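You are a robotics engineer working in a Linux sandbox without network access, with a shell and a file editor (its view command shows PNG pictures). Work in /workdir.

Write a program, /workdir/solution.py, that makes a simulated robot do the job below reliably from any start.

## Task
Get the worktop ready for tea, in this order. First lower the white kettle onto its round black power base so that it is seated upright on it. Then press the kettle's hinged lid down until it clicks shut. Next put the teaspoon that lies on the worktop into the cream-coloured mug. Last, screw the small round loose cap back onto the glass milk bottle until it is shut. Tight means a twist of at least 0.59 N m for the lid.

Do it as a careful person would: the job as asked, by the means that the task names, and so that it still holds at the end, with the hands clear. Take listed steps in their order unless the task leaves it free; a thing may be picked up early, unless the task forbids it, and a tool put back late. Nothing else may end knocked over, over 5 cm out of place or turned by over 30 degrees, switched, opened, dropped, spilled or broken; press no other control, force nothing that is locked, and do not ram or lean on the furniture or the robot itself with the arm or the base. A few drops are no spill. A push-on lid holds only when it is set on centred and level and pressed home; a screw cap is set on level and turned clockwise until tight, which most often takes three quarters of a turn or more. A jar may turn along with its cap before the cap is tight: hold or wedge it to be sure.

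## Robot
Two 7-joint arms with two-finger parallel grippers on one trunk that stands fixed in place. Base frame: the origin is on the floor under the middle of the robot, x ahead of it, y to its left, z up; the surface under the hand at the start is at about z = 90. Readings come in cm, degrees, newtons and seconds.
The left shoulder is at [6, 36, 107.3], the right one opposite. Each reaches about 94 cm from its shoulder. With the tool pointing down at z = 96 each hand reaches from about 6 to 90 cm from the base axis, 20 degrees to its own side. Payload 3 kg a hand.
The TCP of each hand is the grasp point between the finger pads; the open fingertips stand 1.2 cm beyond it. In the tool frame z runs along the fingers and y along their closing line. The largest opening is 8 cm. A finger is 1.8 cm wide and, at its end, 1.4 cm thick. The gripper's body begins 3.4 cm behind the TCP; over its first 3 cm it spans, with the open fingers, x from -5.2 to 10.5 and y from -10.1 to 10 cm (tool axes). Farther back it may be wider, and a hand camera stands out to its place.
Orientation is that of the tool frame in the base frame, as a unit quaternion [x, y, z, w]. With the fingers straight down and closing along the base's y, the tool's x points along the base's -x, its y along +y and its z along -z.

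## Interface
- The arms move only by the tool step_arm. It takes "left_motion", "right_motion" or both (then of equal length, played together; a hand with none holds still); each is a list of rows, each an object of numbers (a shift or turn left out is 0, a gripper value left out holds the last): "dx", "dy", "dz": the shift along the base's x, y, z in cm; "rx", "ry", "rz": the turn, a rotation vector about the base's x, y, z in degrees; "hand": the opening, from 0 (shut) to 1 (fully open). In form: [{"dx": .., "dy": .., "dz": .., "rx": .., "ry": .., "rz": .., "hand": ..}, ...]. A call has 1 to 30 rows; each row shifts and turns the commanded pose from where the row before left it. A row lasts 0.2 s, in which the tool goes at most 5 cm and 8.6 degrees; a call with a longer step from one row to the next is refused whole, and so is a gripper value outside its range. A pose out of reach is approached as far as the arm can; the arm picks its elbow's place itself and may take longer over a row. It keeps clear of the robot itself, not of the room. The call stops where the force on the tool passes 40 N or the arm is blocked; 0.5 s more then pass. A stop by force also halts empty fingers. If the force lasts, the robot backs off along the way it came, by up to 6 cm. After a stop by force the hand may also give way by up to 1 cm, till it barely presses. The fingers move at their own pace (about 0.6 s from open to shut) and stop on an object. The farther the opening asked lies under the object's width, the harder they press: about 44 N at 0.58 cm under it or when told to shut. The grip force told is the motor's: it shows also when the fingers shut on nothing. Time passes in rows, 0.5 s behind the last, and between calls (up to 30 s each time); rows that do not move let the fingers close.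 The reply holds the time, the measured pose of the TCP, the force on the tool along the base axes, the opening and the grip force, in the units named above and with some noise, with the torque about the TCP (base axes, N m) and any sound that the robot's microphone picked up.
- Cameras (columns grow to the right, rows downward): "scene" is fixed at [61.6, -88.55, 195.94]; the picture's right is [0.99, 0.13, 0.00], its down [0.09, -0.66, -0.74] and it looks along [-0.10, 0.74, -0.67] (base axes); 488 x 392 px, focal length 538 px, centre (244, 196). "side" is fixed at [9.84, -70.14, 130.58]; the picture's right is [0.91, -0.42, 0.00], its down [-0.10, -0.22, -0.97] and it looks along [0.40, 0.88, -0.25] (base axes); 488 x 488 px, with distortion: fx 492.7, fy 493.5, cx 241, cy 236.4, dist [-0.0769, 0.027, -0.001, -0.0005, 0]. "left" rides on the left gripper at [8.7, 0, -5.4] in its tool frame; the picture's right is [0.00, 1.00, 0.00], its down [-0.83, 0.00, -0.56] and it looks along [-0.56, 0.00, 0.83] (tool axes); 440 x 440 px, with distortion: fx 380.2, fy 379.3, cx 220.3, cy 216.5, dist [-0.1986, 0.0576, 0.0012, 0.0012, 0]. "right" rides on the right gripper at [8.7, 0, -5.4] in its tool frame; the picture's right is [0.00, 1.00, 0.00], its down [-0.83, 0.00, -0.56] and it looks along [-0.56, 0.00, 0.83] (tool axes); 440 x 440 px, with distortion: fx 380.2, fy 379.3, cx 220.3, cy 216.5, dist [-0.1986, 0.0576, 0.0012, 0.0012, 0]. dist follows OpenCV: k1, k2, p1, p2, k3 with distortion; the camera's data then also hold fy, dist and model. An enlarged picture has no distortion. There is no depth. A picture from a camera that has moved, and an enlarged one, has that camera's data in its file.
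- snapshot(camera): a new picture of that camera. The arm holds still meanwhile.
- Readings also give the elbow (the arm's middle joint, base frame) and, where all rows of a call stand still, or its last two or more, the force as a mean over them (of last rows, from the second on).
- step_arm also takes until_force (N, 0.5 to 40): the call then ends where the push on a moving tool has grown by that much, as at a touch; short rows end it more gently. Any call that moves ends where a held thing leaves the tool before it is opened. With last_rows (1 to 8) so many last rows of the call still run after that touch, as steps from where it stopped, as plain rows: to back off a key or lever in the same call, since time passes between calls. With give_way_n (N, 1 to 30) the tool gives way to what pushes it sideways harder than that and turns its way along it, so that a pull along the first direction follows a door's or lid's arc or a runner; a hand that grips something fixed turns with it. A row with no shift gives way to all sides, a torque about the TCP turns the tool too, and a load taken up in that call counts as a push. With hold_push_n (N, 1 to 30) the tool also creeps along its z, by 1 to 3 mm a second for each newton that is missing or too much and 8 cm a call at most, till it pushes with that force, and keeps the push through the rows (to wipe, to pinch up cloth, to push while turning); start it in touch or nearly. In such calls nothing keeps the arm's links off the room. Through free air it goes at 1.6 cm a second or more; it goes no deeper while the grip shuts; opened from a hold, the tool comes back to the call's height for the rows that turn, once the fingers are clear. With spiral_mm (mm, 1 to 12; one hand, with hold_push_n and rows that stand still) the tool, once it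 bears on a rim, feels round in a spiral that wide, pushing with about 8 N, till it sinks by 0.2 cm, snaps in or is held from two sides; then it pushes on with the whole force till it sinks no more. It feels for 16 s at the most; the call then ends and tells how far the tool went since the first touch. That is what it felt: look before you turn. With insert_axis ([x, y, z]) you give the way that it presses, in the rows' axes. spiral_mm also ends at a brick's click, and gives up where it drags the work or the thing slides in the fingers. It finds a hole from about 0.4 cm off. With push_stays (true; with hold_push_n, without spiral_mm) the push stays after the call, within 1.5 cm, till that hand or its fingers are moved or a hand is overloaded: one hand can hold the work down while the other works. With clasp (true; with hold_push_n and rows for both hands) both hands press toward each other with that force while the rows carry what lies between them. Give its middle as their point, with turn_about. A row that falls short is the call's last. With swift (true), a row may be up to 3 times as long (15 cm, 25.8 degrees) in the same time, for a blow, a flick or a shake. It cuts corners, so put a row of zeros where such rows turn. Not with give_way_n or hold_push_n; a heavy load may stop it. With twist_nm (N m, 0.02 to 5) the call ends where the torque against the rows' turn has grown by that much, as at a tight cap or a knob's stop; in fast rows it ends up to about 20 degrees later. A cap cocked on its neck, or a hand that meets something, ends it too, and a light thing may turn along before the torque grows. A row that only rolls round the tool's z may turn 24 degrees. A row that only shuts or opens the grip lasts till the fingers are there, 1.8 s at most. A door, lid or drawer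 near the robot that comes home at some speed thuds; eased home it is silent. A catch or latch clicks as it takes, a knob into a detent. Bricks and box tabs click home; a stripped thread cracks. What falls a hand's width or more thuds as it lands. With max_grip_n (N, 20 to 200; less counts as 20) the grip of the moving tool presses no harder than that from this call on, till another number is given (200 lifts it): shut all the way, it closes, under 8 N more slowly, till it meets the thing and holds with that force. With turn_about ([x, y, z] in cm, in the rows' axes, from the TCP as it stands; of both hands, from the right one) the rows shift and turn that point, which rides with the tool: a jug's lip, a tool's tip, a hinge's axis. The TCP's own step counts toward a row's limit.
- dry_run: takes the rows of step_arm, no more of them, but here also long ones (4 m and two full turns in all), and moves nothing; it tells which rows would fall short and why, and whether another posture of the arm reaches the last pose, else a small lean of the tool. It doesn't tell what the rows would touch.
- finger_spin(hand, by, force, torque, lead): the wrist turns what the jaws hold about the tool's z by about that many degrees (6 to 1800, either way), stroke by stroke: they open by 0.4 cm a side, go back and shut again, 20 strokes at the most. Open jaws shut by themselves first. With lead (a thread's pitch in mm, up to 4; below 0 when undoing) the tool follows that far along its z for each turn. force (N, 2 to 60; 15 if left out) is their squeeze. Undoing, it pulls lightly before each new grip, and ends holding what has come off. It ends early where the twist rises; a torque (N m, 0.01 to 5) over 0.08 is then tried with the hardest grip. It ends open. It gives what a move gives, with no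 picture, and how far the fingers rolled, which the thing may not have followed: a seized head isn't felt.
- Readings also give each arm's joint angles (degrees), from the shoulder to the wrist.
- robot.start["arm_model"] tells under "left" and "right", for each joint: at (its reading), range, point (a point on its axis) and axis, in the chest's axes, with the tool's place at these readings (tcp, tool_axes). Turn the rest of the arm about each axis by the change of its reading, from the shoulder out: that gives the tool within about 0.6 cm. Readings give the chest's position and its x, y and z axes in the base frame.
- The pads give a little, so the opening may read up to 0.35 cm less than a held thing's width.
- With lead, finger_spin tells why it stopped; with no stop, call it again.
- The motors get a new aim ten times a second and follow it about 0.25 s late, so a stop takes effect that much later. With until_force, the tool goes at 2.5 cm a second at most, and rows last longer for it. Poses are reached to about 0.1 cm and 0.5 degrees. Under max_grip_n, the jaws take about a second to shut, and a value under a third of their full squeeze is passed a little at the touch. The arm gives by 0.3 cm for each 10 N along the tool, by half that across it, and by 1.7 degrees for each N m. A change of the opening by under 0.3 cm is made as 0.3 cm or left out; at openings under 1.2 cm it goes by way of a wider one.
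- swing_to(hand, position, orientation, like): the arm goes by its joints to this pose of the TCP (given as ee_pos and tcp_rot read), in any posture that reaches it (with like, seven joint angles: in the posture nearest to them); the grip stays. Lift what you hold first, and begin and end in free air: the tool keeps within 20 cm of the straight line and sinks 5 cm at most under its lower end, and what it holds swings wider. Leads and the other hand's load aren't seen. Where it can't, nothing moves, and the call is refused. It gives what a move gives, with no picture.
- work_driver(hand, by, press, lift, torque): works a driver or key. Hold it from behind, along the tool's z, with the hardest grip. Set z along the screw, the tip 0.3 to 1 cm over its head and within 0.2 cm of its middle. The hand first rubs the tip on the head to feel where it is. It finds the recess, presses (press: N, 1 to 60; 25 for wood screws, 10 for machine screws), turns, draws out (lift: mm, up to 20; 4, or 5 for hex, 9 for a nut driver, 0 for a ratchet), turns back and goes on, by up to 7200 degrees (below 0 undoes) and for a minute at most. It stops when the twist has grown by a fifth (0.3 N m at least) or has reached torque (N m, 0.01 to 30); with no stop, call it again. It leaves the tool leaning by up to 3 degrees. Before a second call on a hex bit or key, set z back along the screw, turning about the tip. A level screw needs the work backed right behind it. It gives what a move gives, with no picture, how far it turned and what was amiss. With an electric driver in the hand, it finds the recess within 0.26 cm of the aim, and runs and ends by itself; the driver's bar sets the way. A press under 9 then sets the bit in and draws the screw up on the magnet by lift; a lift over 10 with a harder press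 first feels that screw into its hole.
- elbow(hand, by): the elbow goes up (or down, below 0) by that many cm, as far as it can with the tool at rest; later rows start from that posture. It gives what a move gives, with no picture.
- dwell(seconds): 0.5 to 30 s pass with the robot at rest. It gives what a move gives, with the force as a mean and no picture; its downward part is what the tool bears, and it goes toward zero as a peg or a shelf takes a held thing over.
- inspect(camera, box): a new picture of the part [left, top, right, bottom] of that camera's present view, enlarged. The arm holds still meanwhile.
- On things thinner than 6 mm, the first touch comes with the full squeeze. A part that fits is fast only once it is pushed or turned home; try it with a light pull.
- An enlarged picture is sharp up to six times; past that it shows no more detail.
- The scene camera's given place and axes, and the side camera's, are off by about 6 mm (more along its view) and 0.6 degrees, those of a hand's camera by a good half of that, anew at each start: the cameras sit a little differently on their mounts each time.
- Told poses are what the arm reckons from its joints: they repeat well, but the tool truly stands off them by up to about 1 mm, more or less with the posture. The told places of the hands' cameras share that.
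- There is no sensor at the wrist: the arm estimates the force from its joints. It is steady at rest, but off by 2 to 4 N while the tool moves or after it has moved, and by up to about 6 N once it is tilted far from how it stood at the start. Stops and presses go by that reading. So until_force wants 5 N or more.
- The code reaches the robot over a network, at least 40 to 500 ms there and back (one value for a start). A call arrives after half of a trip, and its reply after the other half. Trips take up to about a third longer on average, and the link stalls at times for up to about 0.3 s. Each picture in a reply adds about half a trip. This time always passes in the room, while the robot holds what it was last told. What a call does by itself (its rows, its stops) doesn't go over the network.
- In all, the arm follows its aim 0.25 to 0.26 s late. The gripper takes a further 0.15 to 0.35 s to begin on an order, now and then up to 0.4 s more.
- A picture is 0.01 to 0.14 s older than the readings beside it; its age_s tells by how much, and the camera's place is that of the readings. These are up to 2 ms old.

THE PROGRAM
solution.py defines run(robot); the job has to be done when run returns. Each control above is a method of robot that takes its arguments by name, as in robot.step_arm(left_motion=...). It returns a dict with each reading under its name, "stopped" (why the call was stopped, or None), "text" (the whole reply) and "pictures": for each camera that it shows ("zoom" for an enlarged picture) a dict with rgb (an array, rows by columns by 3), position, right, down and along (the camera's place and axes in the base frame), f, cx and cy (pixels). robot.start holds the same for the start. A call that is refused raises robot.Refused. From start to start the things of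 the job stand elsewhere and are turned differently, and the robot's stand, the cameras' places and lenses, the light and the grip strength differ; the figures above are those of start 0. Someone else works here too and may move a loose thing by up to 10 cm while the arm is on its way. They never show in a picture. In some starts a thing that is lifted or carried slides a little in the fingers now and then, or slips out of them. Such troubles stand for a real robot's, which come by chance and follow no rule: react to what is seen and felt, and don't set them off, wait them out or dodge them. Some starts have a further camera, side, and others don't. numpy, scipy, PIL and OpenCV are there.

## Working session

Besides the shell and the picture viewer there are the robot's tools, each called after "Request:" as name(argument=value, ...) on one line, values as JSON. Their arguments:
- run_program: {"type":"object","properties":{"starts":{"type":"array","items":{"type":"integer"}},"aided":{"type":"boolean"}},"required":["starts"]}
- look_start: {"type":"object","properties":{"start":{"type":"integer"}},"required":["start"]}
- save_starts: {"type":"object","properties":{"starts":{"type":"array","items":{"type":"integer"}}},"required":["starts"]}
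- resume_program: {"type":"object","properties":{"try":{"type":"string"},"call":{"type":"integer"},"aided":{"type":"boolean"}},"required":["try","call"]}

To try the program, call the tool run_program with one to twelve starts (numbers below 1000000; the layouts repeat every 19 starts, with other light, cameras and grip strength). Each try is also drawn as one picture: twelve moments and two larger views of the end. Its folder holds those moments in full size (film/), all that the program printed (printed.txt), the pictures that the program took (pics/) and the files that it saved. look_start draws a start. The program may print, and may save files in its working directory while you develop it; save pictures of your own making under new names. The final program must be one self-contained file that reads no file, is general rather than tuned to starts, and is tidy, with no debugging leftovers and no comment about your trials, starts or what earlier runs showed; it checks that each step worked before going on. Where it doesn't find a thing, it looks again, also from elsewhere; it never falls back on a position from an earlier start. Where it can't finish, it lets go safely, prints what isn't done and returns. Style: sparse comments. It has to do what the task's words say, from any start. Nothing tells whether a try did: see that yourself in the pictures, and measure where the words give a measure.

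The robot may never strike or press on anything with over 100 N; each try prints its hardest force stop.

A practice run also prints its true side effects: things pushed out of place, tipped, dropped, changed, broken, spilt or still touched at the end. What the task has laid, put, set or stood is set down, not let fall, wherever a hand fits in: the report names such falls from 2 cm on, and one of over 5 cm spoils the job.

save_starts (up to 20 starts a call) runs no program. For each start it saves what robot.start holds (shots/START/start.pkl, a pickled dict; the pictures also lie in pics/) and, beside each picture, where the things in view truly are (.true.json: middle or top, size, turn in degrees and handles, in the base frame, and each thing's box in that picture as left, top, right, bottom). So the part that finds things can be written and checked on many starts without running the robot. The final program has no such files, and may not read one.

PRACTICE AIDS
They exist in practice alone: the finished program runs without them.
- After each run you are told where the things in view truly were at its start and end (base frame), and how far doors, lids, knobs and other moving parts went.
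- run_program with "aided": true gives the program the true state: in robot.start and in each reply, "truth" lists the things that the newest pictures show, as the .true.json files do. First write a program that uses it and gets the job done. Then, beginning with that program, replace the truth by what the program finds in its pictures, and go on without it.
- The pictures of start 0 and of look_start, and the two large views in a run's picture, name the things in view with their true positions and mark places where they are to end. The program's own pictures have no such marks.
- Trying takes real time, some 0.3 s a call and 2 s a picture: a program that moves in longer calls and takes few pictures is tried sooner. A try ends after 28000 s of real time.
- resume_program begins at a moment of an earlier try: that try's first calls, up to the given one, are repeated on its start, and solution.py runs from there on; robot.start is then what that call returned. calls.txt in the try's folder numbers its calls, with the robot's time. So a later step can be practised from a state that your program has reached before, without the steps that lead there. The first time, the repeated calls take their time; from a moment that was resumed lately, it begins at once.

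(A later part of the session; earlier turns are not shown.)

```bash
cd /workdir; mkdir -p tools viz; cat > tools/summ.py <<'E'
import json,pickle,glob,numpy as np
for s in range(20):
    d=pickle.load(open(f'shots/{s}/start.pkl','rb'))
    th={}
    for f in glob.glob(f'shots/{s}/pics/*.true.json'):
        for t in json.load(open(f))['things']: th[t['name']]=t
    print('==',s,list(d['pictures']),d['left_ee_pos'],d['right_ee_pos'],d['chest position'],np.round(d['pictures']['scene']['position']))
    for n,t in th.items():
        print('   ',n,{k:v for k,v in t.items() if k not in('name','box','moves','shut_open','tilt')})
E
python3 tools/summ.py
```

```text
== 0 ['scene', 'right', 'left', 'side'] [48.41, 39.71, 137.89] [40.85, -3.91, 136.56] [0.01, -0.01, 107.31] [ 62. -89. 196.]
    kettle {'centre': [48.3, 34.6, 99.8], 'size': [21.9, 15.6, 19.6], 'yaw': 114.0, 'foot_top_z': [90.0, 109.6], 'handles': [[44.6, 43.1, 101.3]]}
    kettle base {'top': [85.2, 36.8, 91.7], 'size': [2.0, 2.0], 'yaw': 149.0}
    kettle lid {'centre': [47.4, 36.5, 115.6], 'handles': [[46.6, 38.5, 117.6]], 'axis': [-0.92, -0.4, 0.0], 'pivot': [47.1, 37.3, 109.9], 'now': 81.8}
    teaspoon {'centre': [44.7, -17.2, 90.7], 'size': [14.0, 2.9, 1.4], 'yaw': -94.0, 'foot_top_z': [90.0, 91.4], 'handles': [[44.8, -15.3, 90.7]]}
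    mug {'centre': [41.9, 8.4, 94.7], 'size': [11.6, 7.8, 9.5], 'yaw': -83.0, 'foot_top_z': [90.0, 99.5], 'handles': [[42.6, 3.1, 95.5]]}
    glass milk bottle {'centre': [71.6, 1.5, 99.4], 'size': [7.2, 7.2, 18.8], 'yaw': 88.0, 'foot_top_z': [90.0, 108.8]}
    crockery cupboard light button {'centre': [83.4, -3.0, 140.6], 'handles': [[83.4, -3.0, 140.4]], 'axis': [0.0, 0.0, 1.0], 'now': -0.0}
== 1 ['scene', 'right', 'left', 'side'] [42.27, 33.13, 139.17] [48.23, -5.15, 134.12] [0.0, 0.0, 107.3] [ 28. -98. 192.]
    kettle {'centre': [52.7, 31.8, 99.8], 'size': [21.9, 15.6, 19.6], 'yaw': 100.0, 'foot_top_z': [90.0, 109.6], 'handles': [[51.0, 41.0, 101.3]]}
    kettle base {'top': [97.9, 49.1, 91.7], 'size': [2.0, 2.0], 'yaw': -25.0}
    kettle lid {'centre': [52.3, 33.9, 115.6], 'handles': [[52.0, 36.0, 117.6]], 'axis': [-0.98, -0.18, 0.0], 'pivot': [52.2, 34.7, 109.9], 'now': 81.8}
    teaspoon {'centre': [47.6, -24.5, 90.7], 'size': [14.0, 2.9, 1.4], 'yaw': 154.0, 'foot_top_z': [90.0, 91.4], 'handles': [[49.3, -25.4, 90.7]]}
    mug {'centre': [62.2, 1.0, 94.7], 'size': [11.6, 7.8, 9.5], 'yaw': -101.0, 'foot_top_z': [90.0, 99.5], 'handles': [[61.2, -4.2, 95.5]]}
    glass milk bottle {'centre': [75.0, -2.8, 99.4], 'size': [7.2, 7.2, 18.8], 'yaw': -171.0, 'foot_top_z': [90.0, 108.8]}
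    lid {'centre': [55.0, -12.0, 90.6], 'size': [4.4, 4.4, 1.2], 'yaw': -90.0, 'foot_top_z': [90.0, 91.2]}
== 2 ['scene', 'right', 'left', 'side'] [48.27, 47.84, 139.87] [41.01, 1.33, 134.36] [-0.01, 0.01, 107.3] [ 23.  22. 214.]
    kettle {'centre': [42.5, 33.0, 99.8], 'size': [21.9, 15.6, 19.6], 'yaw': 3.0, 'foot_top_z': [90.0, 109.6], 'handles': [[51.9, 33.4, 101.3]]}
    kettle base {'top': [92.0, 57.0, 91.7], 'size': [2.0, 2.0], 'yaw': -136.0}
    kettle lid {'centre': [44.7, 33.1, 115.6], 'handles': [[46.8, 33.2, 117.6]], 'axis': [-0.05, 1.0, 0.0], 'pivot': [45.5, 33.1, 109.9], 'now': 81.8}
    teaspoon {'centre': [42.9, 2.0, 90.7], 'size': [14.0, 2.9, 1.4], 'yaw': -35.0, 'foot_top_z': [90.0, 91.4], 'handles': [[41.3, 3.1, 90.7]]}
    mug {'centre': [37.7, 16.4, 94.7], 'size': [11.6, 7.8, 9.5], 'yaw': -118.0, 'foot_top_z': [90.0, 99.5], 'handles': [[35.2, 11.7, 95.5]]}
    glass milk bottle {'centre': [65.6, 6.2, 99.4], 'size': [7.2, 7.2, 18.8], 'yaw': 92.0, 'foot_top_z': [90.0, 108.8]}
== 3 ['scene', 'right', 'left', 'side'] [44.53, 32.71, 138.68] [48.38, -3.83, 132.62] [0.0, 0.01, 107.3] [   2. -112.  215.]
    kettle {'centre': [51.8, 33.4, 99.8], 'size': [21.9, 15.6, 19.6], 'yaw': 82.0, 'foot_top_z': [90.0, 109.6], 'handles': [[53.0, 42.7, 101.3]]}
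    kettle base {'top': [90.4, 42.6, 91.7], 'size': [2.0, 2.0], 'yaw': 175.0}
    kettle lid {'centre': [52.0, 35.6, 115.6], 'handles': [[52.4, 37.6, 117.6]], 'axis': [-0.99, 0.13, 0.0], 'pivot': [52.2, 36.4, 109.9], 'now': 81.8}
    teaspoon {'centre': [42.0, 3.8, 90.7], 'size': [14.0, 2.9, 1.4], 'yaw': -53.0, 'foot_top_z': [90.0, 91.4], 'handles': [[40.8, 5.3, 90.7]]}
    mug {'centre': [56.0, 10.2, 94.7], 'size': [11.6, 7.8, 9.5], 'yaw': -90.0, 'foot_top_z': [90.0, 99.5], 'handles': [[56.0, 4.8, 95.5]]}
    glass milk bottle {'centre': [73.2, -1.2, 99.4], 'size': [7.2, 7.2, 18.8], 'yaw': -54.0, 'foot_top_z': [90.0, 108.8]}
    lid {'centre': [55.0, -12.0, 90.6], 'size': [4.4, 4.4, 1.2], 'yaw': -90.0, 'foot_top_z': [90.0, 91.2]}
== 4 ['scene', 'right', 'left', 'side'] [52.21, 37.08, 131.03] [47.55, -9.67, 135.86] [0.0, -0.0, 107.29] [ 38. -70. 165.]
    kettle {'centre': [43.1, 32.4, 99.8], 'size': [21.9, 15.6, 19.6], 'yaw': 38.0, 'foot_top_z': [90.0, 109.6], 'handles': [[50.4, 38.2, 101.3]]}
    kettle base {'top': [89.4, 36.2, 91.7], 'size': [2.0, 2.0], 'yaw': -23.0}
    kettle lid {'centre': [44.7, 33.8, 115.6], 'handles': [[46.4, 35.1, 117.6]], 'axis': [-0.62, 0.78, 0.0], 'pivot': [45.4, 34.3, 109.9], 'now': 81.8}
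    teaspoon {'centre': [39.8, -8.1, 90.7], 'size': [14.0, 2.9, 1.4], 'yaw': -150.0, 'foot_top_z': [90.0, 91.4], 'handles': [[41.5, -7.1, 90.7]]}
    mug {'centre': [48.3, 7.7, 94.7], 'size': [11.6, 7.8, 9.5], 'yaw': 50.0, 'foot_top_z': [90.0, 99.5], 'handles': [[51.7, 11.8, 95.5]]}
    glass milk bottle {'centre': [61.2, -4.5, 99.4], 'size': [7.2, 7.2, 18.8], 'yaw': -58.0, 'foot_top_z': [90.0, 108.8]}
    dial {'centre': [64.0, 48.0, 94.8], 'axis': [0.0, 0.0, -1.0], 'pivot': [64.0, 48.0, 93.9], 'now': 0.0}
    kettle switch {'centre': [50.9, 26.4, 92.2], 'handles': [[51.4, 26.2, 92.6]], 'axis': [0.37, 0.93, 0.0], 'pivot': [47.3, 27.8, 92.2], 'now': 0.0}
    kitchen timer {'centre': [64.0, 48.0, 91.7], 'size': [6.2, 6.2, 3.4], 'yaw': -75.0, 'foot_top_z': [90.0, 93.4]}
== 5 ['scene', 'right', 'left', 'side'] [6.64, 66.81, 131.58] [33.05, 5.95, 132.67] [-0.01, 0.0, 107.3] [ 62.  -4. 191.]
    kettle {'centre': [13.4, 77.2, 99.8], 'size': [21.9, 15.6, 19.6], 'yaw': 130.0, 'foot_top_z': [90.0, 109.6], 'handles': [[7.4, 84.4, 101.3]]}
    kettle base {'top': [57.0, 98.2, 91.7], 'size': [2.0, 2.0], 'yaw': 28.0}
    kettle lid {'centre': [11.9, 78.9, 115.6], 'handles': [[10.6, 80.5, 117.6]], 'axis': [-0.77, -0.64, 0.0], 'pivot': [11.4, 79.5, 109.9], 'now': 81.8}
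    teaspoon {'centre': [56.7, 21.1, 90.7], 'size': [14.0, 2.9, 1.4], 'yaw': 107.0, 'foot_top_z': [90.0, 91.4], 'handles': [[57.3, 19.2, 90.7]]}
    mug {'centre': [41.2, 43.1, 94.7], 'size': [11.6, 7.8, 9.5], 'yaw': 157.0, 'foot_top_z': [90.0, 99.5], 'handles': [[36.3, 45.3, 95.5]]}
    glass milk bottle {'centre': [60.6, 58.9, 99.4], 'size': [7.2, 7.2, 18.8], 'yaw': 63.0, 'foot_top_z': [90.0, 108.8]}
== 6 ['scene', 'right', 'left', 'side'] [39.72, 36.64, 141.46] [40.93, -2.87, 133.75] [-0.01, 0.0, 107.31] [ 47. -49. 191.]
    kettle {'centre': [48.7, 37.0, 99.8], 'size': [21.9, 15.6, 19.6], 'yaw': -27.0, 'foot_top_z': [90.0, 109.6], 'handles': [[57.0, 32.8, 101.3]]}
    kettle base {'top': [94.9, 40.0, 91.7], 'size': [2.0, 2.0], 'yaw': -73.0}
    kettle lid {'centre': [50.7, 36.1, 115.6], 'handles': [[52.5, 35.1, 117.6]], 'axis': [0.46, 0.89, 0.0], 'pivot': [51.4, 35.7, 109.9], 'now': 81.8}
    teaspoon {'centre': [43.7, -10.0, 90.7], 'size': [14.0, 2.9, 1.4], 'yaw': -157.0, 'foot_top_z': [90.0, 91.4], 'handles': [[45.5, -9.2, 90.7]]}
    mug {'centre': [55.7, 9.0, 94.7], 'size': [11.6, 7.8, 9.5], 'yaw': -5.0, 'foot_top_z': [90.0, 99.5], 'handles': [[61.0, 8.6, 95.5]]}
    glass milk bottle {'centre': [68.3, -1.9, 99.4], 'size': [7.2, 7.2, 18.8], 'yaw': -151.0, 'foot_top_z': [90.0, 108.8]}
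== 7 ['scene', 'right', 'left', 'side'] [43.74, 20.97, 136.76] [54.24, -19.14, 133.3] [0.01, 0.02, 107.29] [  -1. -125.  213.]
    kettle {'centre': [50.7, 22.4, 99.8], 'size': [21.9, 15.6, 19.6], 'yaw': -176.0, 'foot_top_z': [90.0, 109.6], 'handles': [[41.3, 21.7, 101.3]]}
    kettle base {'top': [98.9, 45.3, 91.7], 'size': [2.0, 2.0], 'yaw': -55.0}
    kettle lid {'centre': [48.5, 22.1, 115.6], 'handles': [[46.4, 22.0, 117.6]], 'axis': [0.07, -1.0, 0.0], 'pivot': [47.7, 22.1, 109.9], 'now': 81.8}
    teaspoon {'centre': [61.8, -24.2, 90.7], 'size': [14.0, 2.9, 1.4], 'yaw': -166.0, 'foot_top_z': [90.0, 91.4], 'handles': [[63.7, -23.7, 90.7]]}
    mug {'centre': [49.9, -2.9, 94.7], 'size': [11.6, 7.8, 9.5], 'yaw': -38.0, 'foot_top_z': [90.0, 99.5], 'handles': [[54.2, -6.2, 95.5]]}
    glass milk bottle {'centre': [74.6, -8.1, 99.4], 'size': [7.2, 7.2, 18.8], 'yaw': 72.0, 'foot_top_z': [90.0, 108.8]}
    lid {'centre': [60.0, -17.0, 90.6], 'size': [4.4, 4.4, 1.2], 'yaw': -90.0, 'foot_top_z': [90.0, 91.2]}
== 8 ['scene', 'right', 'left', 'side'] [46.07, 34.54, 132.47] [40.42, -7.17, 137.39] [0.01, 0.0, 107.31] [ 56. -59. 188.]
    kettle {'centre': [46.3, 38.0, 99.8], 'size': [21.9, 15.6, 19.6], 'yaw': 117.0, 'foot_top_z': [90.0, 109.6], 'handles': [[42.1, 46.4, 101.3]]}
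    kettle base {'top': [96.7, 46.1, 92.0], 'size': [2.0, 2.0], 'yaw': -110.0}
    kettle lid {'centre': [45.3, 39.9, 115.6], 'handles': [[44.4, 41.8, 117.6]], 'axis': [-0.89, -0.45, 0.0], 'pivot': [45.0, 40.7, 109.9], 'now': 81.8}
    teaspoon {'centre': [49.3, -23.0, 90.7], 'size': [14.0, 2.9, 1.4], 'yaw': -1.0, 'foot_top_z': [90.0, 91.4], 'handles': [[47.4, -23.0, 90.7]]}
    mug {'centre': [42.9, 8.8, 94.7], 'size': [11.6, 7.8, 9.5], 'yaw': 23.0, 'foot_top_z': [90.0, 99.5], 'handles': [[47.9, 10.9, 95.5]]}
    glass milk bottle {'centre': [72.5, -3.9, 99.4], 'size': [7.2, 7.2, 18.8], 'yaw': -94.0, 'foot_top_z': [90.0, 108.8]}
    kettle switch {'centre': [53.9, 44.5, 92.2], 'handles': [[54.1, 44.9, 92.6]], 'axis': [-0.83, 0.55, 0.0], 'pivot': [51.7, 41.2, 92.2], 'now': 0.0}
    crockery cupboard light button {'centre': [83.4, 2.0, 140.6], 'handles': [[83.4, 2.0, 140.4]], 'axis': [0.0, 0.0, 1.0], 'now': -0.0}
== 9 ['scene', 'right', 'left', 'side'] [42.79, 48.89, 131.02] [33.58, -0.21, 140.02] [0.02, -0.01, 107.3] [ -8.   4. 153.]
    kettle {'centre': [45.2, 48.2, 99.8], 'size': [21.9, 15.6, 19.6], 'yaw': -91.0, 'foot_top_z': [90.0, 109.6], 'handles': [[45.0, 38.9, 101.3]]}
    kettle base {'top': [98.3, 44.5, 91.7], 'size': [2.0, 2.0], 'yaw': -139.0}
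    kettle lid {'centre': [45.2, 46.1, 115.6], 'handles': [[45.1, 44.0, 117.6]], 'axis': [1.0, -0.02, 0.0], 'pivot': [45.2, 45.2, 109.9], 'now': 81.8}
    teaspoon {'centre': [43.4, 5.7, 90.7], 'size': [14.0, 2.9, 1.4], 'yaw': -69.0, 'foot_top_z': [90.0, 91.4], 'handles': [[42.7, 7.5, 90.7]]}
    mug {'centre': [55.8, 10.2, 94.7], 'size': [11.6, 7.8, 9.5], 'yaw': 50.0, 'foot_top_z': [90.0, 99.5], 'handles': [[59.2, 14.3, 95.5]]}
    glass milk bottle {'centre': [67.4, -1.3, 99.4], 'size': [7.2, 7.2, 18.8], 'yaw': -1.0, 'foot_top_z': [90.0, 108.8]}
    kettle switch {'centre': [35.5, 46.1, 92.2], 'handles': [[35.1, 45.8, 92.6]], 'axis': [0.48, -0.88, 0.0], 'pivot': [39.0, 47.9, 92.2], 'now': 0.0}
    dial {'centre': [69.0, 53.0, 94.8], 'axis': [0.0, 0.0, -1.0], 'pivot': [69.0, 53.0, 93.9], 'now': 0.0}
== 10 ['scene', 'right', 'left', 'side'] [41.95, 29.75, 133.73] [48.06, -6.67, 132.9] [0.01, -0.01, 107.31] [ 52.  24. 210.]
    kettle {'centre': [48.3, 42.0, 99.8], 'size': [21.9, 15.6, 19.6], 'yaw': -165.0, 'foot_top_z': [90.0, 109.6], 'handles': [[39.2, 39.5, 101.3]]}
    kettle base {'top': [98.4, 29.0, 92.1], 'size': [2.0, 2.0], 'yaw': -109.0}
    kettle lid {'centre': [46.2, 41.3, 115.6], 'handles': [[44.1, 40.8, 117.6]], 'axis': [0.26, -0.96, 0.0], 'pivot': [45.4, 41.2, 109.9], 'now': 81.8}
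    teaspoon {'centre': [41.2, -16.8, 90.7], 'size': [14.0, 2.9, 1.4], 'yaw': 80.0, 'foot_top_z': [90.0, 91.4], 'handles': [[40.9, -18.7, 90.7]]}
    mug {'centre': [54.9, 6.9, 94.7], 'size': [11.6, 7.8, 9.5], 'yaw': -16.0, 'foot_top_z': [90.0, 99.5], 'handles': [[60.1, 5.4, 95.5]]}
    glass milk bottle {'centre': [53.4, -7.8, 99.4], 'size': [7.2, 7.2, 18.8], 'yaw': -179.0, 'foot_top_z': [90.0, 108.8]}
    lid {'centre': [55.0, -17.0, 90.6], 'size': [4.4, 4.4, 1.2], 'yaw': -90.0, 'foot_top_z': [90.0, 91.2]}
== 11 ['scene', 'right', 'left', 'side'] [48.14, 32.41, 134.19] [46.91, -12.4, 138.45] [0.03, 0.0, 107.3] [ -8.   2. 152.]
    kettle {'centre': [52.1, 36.8, 99.8], 'size': [21.9, 15.6, 19.6], 'yaw': 112.0, 'foot_top_z': [90.0, 109.6], 'handles': [[48.6, 45.5, 101.3]]}
    kettle base {'top': [98.2, 47.1, 91.7], 'size': [2.0, 2.0], 'yaw': -145.0}
    kettle lid {'centre': [51.2, 38.8, 115.6], 'handles': [[50.5, 40.8, 117.6]], 'axis': [-0.93, -0.38, 0.0], 'pivot': [51.0, 39.6, 109.9], 'now': 81.8}
    teaspoon {'centre': [50.1, -10.4, 90.7], 'size': [14.0, 2.9, 1.4], 'yaw': -97.0, 'foot_top_z': [90.0, 91.4], 'handles': [[50.3, -8.5, 90.7]]}
    mug {'centre': [62.1, 10.0, 94.7], 'size': [11.6, 7.8, 9.5], 'yaw': -74.0, 'foot_top_z': [90.0, 99.5], 'handles': [[63.6, 4.8, 95.5]]}
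    glass milk bottle {'centre': [82.2, -8.8, 99.4], 'size': [7.2, 7.2, 18.8], 'yaw': -117.0, 'foot_top_z': [90.0, 108.8]}
    kettle switch {'centre': [60.1, 42.7, 92.2], 'handles': [[60.4, 43.1, 92.6]], 'axis': [-0.79, 0.61, 0.0], 'pivot': [57.7, 39.6, 92.2], 'now': 0.0}
== 12 ['scene', 'right', 'left', 'side'] [40.69, 26.39, 141.01] [48.26, -4.46, 132.07] [-0.0, 0.01, 107.3] [ 69. -60. 174.]
    kettle {'centre': [56.4, 31.7, 99.8], 'size': [21.9, 15.6, 19.6], 'yaw': 76.0, 'foot_top_z': [90.0, 109.6], 'handles': [[58.6, 40.8, 101.3]]}
    kettle base {'top': [95.8, 41.3, 91.7], 'size': [2.0, 2.0], 'yaw': -33.0}
    kettle lid {'centre': [56.9, 33.9, 115.6], 'handles': [[57.5, 35.9, 117.6]], 'axis': [-0.97, 0.24, 0.0], 'pivot': [57.2, 34.7, 109.9], 'now': 81.8}
    teaspoon {'centre': [55.2, -5.8, 90.7], 'size': [14.0, 2.9, 1.4], 'yaw': -173.0, 'foot_top_z': [90.0, 91.4], 'handles': [[57.1, -5.6, 90.7]]}
    mug {'centre': [70.1, 5.6, 94.7], 'size': [11.6, 7.8, 9.5], 'yaw': 175.0, 'foot_top_z': [90.0, 99.5], 'handles': [[64.8, 6.1, 95.5]]}
    glass milk bottle {'centre': [78.9, -4.8, 99.4], 'size': [7.2, 7.2, 18.8], 'yaw': 162.0, 'foot_top_z': [90.0, 108.8]}
    lid {'centre': [60.0, -12.0, 90.6], 'size': [4.4, 4.4, 1.2], 'yaw': -90.0, 'foot_top_z': [90.0, 91.2]}
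== 13 ['scene', 'right', 'left', 'side'] [42.21, 34.99, 133.4] [40.13, -8.57, 139.77] [-0.02, 0.02, 107.31] [ 44. -44. 194.]
    kettle {'centre': [52.4, 41.2, 99.8], 'size': [21.9, 15.6, 19.6], 'yaw': -62.0, 'foot_top_z': [90.0, 109.6], 'handles': [[56.7, 32.9, 101.3]]}
    kettle base {'top': [92.6, 44.6, 91.7], 'size': [2.0, 2.0], 'yaw': 120.0}
    kettle lid {'centre': [53.4, 39.3, 115.6], 'handles': [[54.3, 37.4, 117.6]], 'axis': [0.89, 0.46, 0.0], 'pivot': [53.7, 38.5, 109.9], 'now': 81.8}
    teaspoon {'centre': [48.8, -25.5, 90.7], 'size': [14.0, 2.9, 1.4], 'yaw': 142.0, 'foot_top_z': [90.0, 91.4], 'handles': [[50.3, -26.7, 90.7]]}
    mug {'centre': [59.3, 8.7, 94.7], 'size': [11.6, 7.8, 9.5], 'yaw': -114.0, 'foot_top_z': [90.0, 99.5], 'handles': [[57.1, 3.7, 95.5]]}
    glass milk bottle {'centre': [82.8, 0.5, 99.4], 'size': [7.2, 7.2, 18.8], 'yaw': -81.0, 'foot_top_z': [90.0, 108.8]}
    kettle switch {'centre': [44.9, 34.6, 92.2], 'handles': [[44.6, 34.2, 92.6]], 'axis': [0.84, -0.54, 0.0], 'pivot': [47.0, 37.9, 92.2], 'now': 0.0}
== 14 ['scene', 'right', 'left', 'side'] [50.11, 41.22, 139.37] [40.86, -3.44, 138.61] [0.01, -0.0, 107.31] [ 71.   9. 210.]
    kettle {'centre': [46.7, 49.4, 99.8], 'size': [21.9, 15.6, 19.6], 'yaw': 70.0, 'foot_top_z': [90.0, 109.6], 'handles': [[50.0, 58.2, 101.3]]}
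    kettle base {'top': [93.8, 44.9, 91.7], 'size': [2.0, 2.0], 'yaw': -11.0}
    kettle lid {'centre': [47.4, 51.5, 115.6], 'handles': [[48.2, 53.4, 117.6]], 'axis': [-0.94, 0.35, 0.0], 'pivot': [47.8, 52.3, 109.9], 'now': 81.8}
    teaspoon {'centre': [57.6, -2.3, 90.7], 'size': [14.0, 2.9, 1.4], 'yaw': -152.0, 'foot_top_z': [90.0, 91.4], 'handles': [[59.3, -1.4, 90.7]]}
    mug {'centre': [54.2, 8.1, 94.7], 'size': [11.6, 7.8, 9.5], 'yaw': -178.0, 'foot_top_z': [90.0, 99.5], 'handles': [[48.9, 8.0, 95.5]]}
    glass milk bottle {'centre': [74.1, 0.6, 99.4], 'size': [7.2, 7.2, 18.8], 'yaw': 130.0, 'foot_top_z': [90.0, 108.8]}
    crockery cupboard light button {'centre': [83.4, 2.0, 140.6], 'handles': [[83.4, 2.0, 140.4]], 'axis': [0.0, 0.0, 1.0], 'now': -0.0}
== 15 ['scene', 'right', 'left', 'side'] [6.6, 66.82, 141.4] [33.23, 4.93, 140.61] [-0.0, 0.01, 107.31] [ 79. -22. 165.]
    kettle {'centre': [13.9, 70.7, 99.8], 'size': [21.9, 15.6, 19.6], 'yaw': 20.0, 'foot_top_z': [90.0, 109.6], 'handles': [[22.7, 74.0, 101.3]]}
    kettle base {'top': [47.0, 103.3, 91.7], 'size': [2.0, 2.0], 'yaw': -161.0}
    kettle lid {'centre': [15.9, 71.6, 115.6], 'handles': [[17.9, 72.2, 117.6]], 'axis': [-0.35, 0.94, 0.0], 'pivot': [16.7, 71.8, 109.9], 'now': 81.8}
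    teaspoon {'centre': [45.0, 33.6, 90.7], 'size': [14.0, 2.9, 1.4], 'yaw': -143.0, 'foot_top_z': [90.0, 91.4], 'handles': [[46.6, 34.8, 90.7]]}
    mug {'centre': [38.4, 48.0, 94.7], 'size': [11.6, 7.8, 9.5], 'yaw': -147.0, 'foot_top_z': [90.0, 99.5], 'handles': [[33.9, 45.1, 95.5]]}
    glass milk bottle {'centre': [63.1, 50.4, 99.4], 'size': [7.2, 7.2, 18.8], 'yaw': -143.0, 'foot_top_z': [90.0, 108.8]}
== 16 ['scene', 'right', 'left', 'side'] [43.26, 31.86, 133.98] [40.91, -3.53, 136.8] [-0.04, 0.01, 107.29] [ 58. -11. 205.]
    kettle {'centre': [44.4, 37.1, 99.8], 'size': [21.9, 15.6, 19.6], 'yaw': 43.0, 'foot_top_z': [90.0, 109.6], 'handles': [[51.2, 43.5, 101.3]]}
    kettle base {'top': [83.7, 36.5, 91.7], 'size': [2.0, 2.0], 'yaw': 176.0}
    kettle lid {'centre': [45.9, 38.7, 115.6], 'handles': [[47.5, 40.1, 117.6]], 'axis': [-0.68, 0.73, 0.0], 'pivot': [46.6, 39.2, 109.9], 'now': 81.8}
    teaspoon {'centre': [42.4, -10.1, 90.7], 'size': [14.0, 2.9, 1.4], 'yaw': 4.0, 'foot_top_z': [90.0, 91.4], 'handles': [[40.5, -10.3, 90.7]]}
    mug {'centre': [39.8, 4.0, 94.7], 'size': [11.6, 7.8, 9.5], 'yaw': -152.0, 'foot_top_z': [90.0, 99.5], 'handles': [[35.1, 1.5, 95.5]]}
    glass milk bottle {'centre': [65.9, -9.5, 99.4], 'size': [7.2, 7.2, 18.8], 'yaw': -168.0, 'foot_top_z': [90.0, 108.8]}
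    crockery cupboard light button {'centre': [78.4, -3.0, 140.6], 'handles': [[78.4, -3.0, 140.4]], 'axis': [0.0, 0.0, 1.0], 'now': -0.0}
    kettle switch {'centre': [52.8, 31.7, 92.2], 'handles': [[53.2, 31.6, 92.6]], 'axis': [0.29, 0.96, 0.0], 'pivot': [49.0, 32.9, 92.2], 'now': 0.0}
== 17 ['scene', 'right', 'left', 'side'] [45.15, 32.13, 132.81] [40.62, -6.02, 135.61] [-0.01, -0.01, 107.3] [ -8.   3. 151.]
    kettle {'centre': [43.4, 36.3, 99.8], 'size': [21.9, 15.6, 19.6], 'yaw': -4.0, 'foot_top_z': [90.0, 109.6], 'handles': [[52.8, 35.6, 101.3]]}
    kettle base {'top': [94.5, 41.4, 91.7], 'size': [2.0, 2.0], 'yaw': 133.0}
    kettle lid {'centre': [45.6, 36.2, 115.6], 'handles': [[47.7, 36.0, 117.6]], 'axis': [0.07, 1.0, 0.0], 'pivot': [46.4, 36.1, 109.9], 'now': 81.8}
    teaspoon {'centre': [44.8, -7.4, 90.7], 'size': [14.0, 2.9, 1.4], 'yaw': 48.0, 'foot_top_z': [90.0, 91.4], 'handles': [[43.5, -8.8, 90.7]]}
    mug {'centre': [46.3, 6.6, 94.7], 'size': [11.6, 7.8, 9.5], 'yaw': 77.0, 'foot_top_z': [90.0, 99.5], 'handles': [[47.5, 11.9, 95.5]]}
    glass milk bottle {'centre': [69.9, -4.6, 99.4], 'size': [7.2, 7.2, 18.8], 'yaw': -118.0, 'foot_top_z': [90.0, 108.8]}
    kettle switch {'centre': [45.2, 26.5, 92.2], 'handles': [[45.4, 26.0, 92.6]], 'axis': [0.9, 0.44, 0.0], 'pivot': [43.5, 30.0, 92.2], 'now': 0.0}
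== 18 ['scene', 'right', 'left', 'side'] [45.91, 37.97, 134.04] [48.34, -4.08, 131.37] [-0.0, 0.02, 107.3] [-17.  48. 221.]
    kettle {'centre': [49.7, 35.3, 99.8], 'size': [21.9, 15.6, 19.6], 'yaw': -90.0, 'foot_top_z': [90.0, 109.6], 'handles': [[49.7, 26.0, 101.3]]}
    kettle base {'top': [95.4, 52.1, 91.7], 'size': [2.0, 2.0], 'yaw': 37.0}
    kettle lid {'centre': [49.8, 33.2, 115.6], 'handles': [[49.7, 31.1, 117.6]], 'axis': [1.0, 0.0, 0.0], 'pivot': [49.7, 32.3, 109.9], 'now': 81.8}
    teaspoon {'centre': [72.3, 2.1, 90.7], 'size': [14.0, 2.9, 1.4], 'yaw': 45.0, 'foot_top_z': [90.0, 91.4], 'handles': [[70.9, 0.7, 90.7]]}
    mug {'centre': [64.9, 36.1, 94.7], 'size': [11.6, 7.8, 9.5], 'yaw': 97.0, 'foot_top_z': [90.0, 99.5], 'handles': [[64.3, 41.4, 95.5]]}
    glass milk bottle {'centre': [45.1, 8.0, 99.4], 'size': [7.2, 7.2, 18.8], 'yaw': 86.0, 'foot_top_z': [90.0, 108.8]}
    lid {'centre': [55.0, -12.0, 90.6], 'size': [4.4, 4.4, 1.2], 'yaw': -90.0, 'foot_top_z': [90.0, 91.2]}
    kettle switch {'centre': [40.1, 32.9, 92.2], 'handles': [[39.6, 32.7, 92.6]], 'axis': [0.5, -0.87, 0.0], 'pivot': [43.4, 34.9, 92.2], 'now': 0.0}
== 19 ['scene', 'right', 'left', 'side'] [55.27, 42.01, 131.86] [47.7, -8.89, 131.79] [0.01, 0.02, 107.3] [  29. -127.  208.]
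    kettle {'centre': [48.3, 34.6, 99.8], 'size': [21.9, 15.6, 19.6], 'yaw': 114.0, 'foot_top_z': [90.0, 109.6], 'handles': [[44.6, 43.2, 101.3]]}
    kettle base {'top': [85.2, 36.8, 91.7], 'size': [2.0, 2.0], 'yaw': 149.0}
    kettle lid {'centre': [47.4, 36.5, 115.6], 'handles': [[46.6, 38.5, 117.6]], 'axis': [-0.92, -0.4, 0.0], 'pivot': [47.1, 37.3, 109.9], 'now': 81.8}
    teaspoon {'centre': [44.7, -17.2, 90.7], 'size': [14.0, 2.9, 1.4], 'yaw': -94.0, 'foot_top_z': [90.0, 91.4], 'handles': [[44.8, -15.3, 90.7]]}
    mug {'centre': [41.9, 8.4, 94.7], 'size': [11.6, 7.8, 9.5], 'yaw': -83.0, 'foot_top_z': [90.0, 99.5], 'handles': [[42.6, 3.1, 95.5]]}
    glass milk bottle {'centre': [71.6, 1.5, 99.4], 'size': [7.2, 7.2, 18.8], 'yaw': 88.0, 'foot_top_z': [90.0, 108.8]}
    kettle switch {'centre': [56.2, 40.6, 92.2], 'handles': [[56.5, 41.1, 92.6]], 'axis': [-0.8, 0.6, 0.0], 'pivot': [53.9, 37.5, 92.2], 'now': 0.0}
    dial {'centre': [69.0, 48.0, 94.8], 'axis': [0.0, 0.0, -1.0], 'pivot': [69.0, 48.0, 93.9], 'now': 0.0}
    lid {'centre': [55.0, -17.0, 90.6], 'size': [4.4, 4.4, 1.2], 'yaw': -90.0, 'foot_top_z': [90.0, 91.2]}
    kitchen timer {'centre': [69.0, 48.0, 91.7], 'size': [6.2, 6.2, 3.4], 'yaw': -75.0, 'foot_top_z': [90.0, 93.4]}
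```

```bash
cd /workdir; cat > tools/mont.py <<'E'
import pickle,numpy as np,cv2
for g in range(0,20,4):
    rows=[]
    for s in range(g,g+4):
        d=pickle.load(open(f'shots/{s}/start.pkl','rb'))
        r=[]
        for c in ['scene','side','right','left']:
            im=np.zeros((440,488 if c in('scene','side') else 440,3),np.uint8)
            if c in d['pictures']:
                a=d['pictures'][c]['rgb'][-440:]
                im[:a.shape[0],:a.shape[1]]=a
            cv2.putText(im,f'{s} {c}',(5,20),0,0.7,(255,255,0),2)
            r.append(im)
        rows.append(np.hstack(r))
    cv2.imwrite(f'viz/m{g}.png',np.vstack(rows)[:,:,::-1])
E
python3 tools/mont.py
```

```text
(no output)
```

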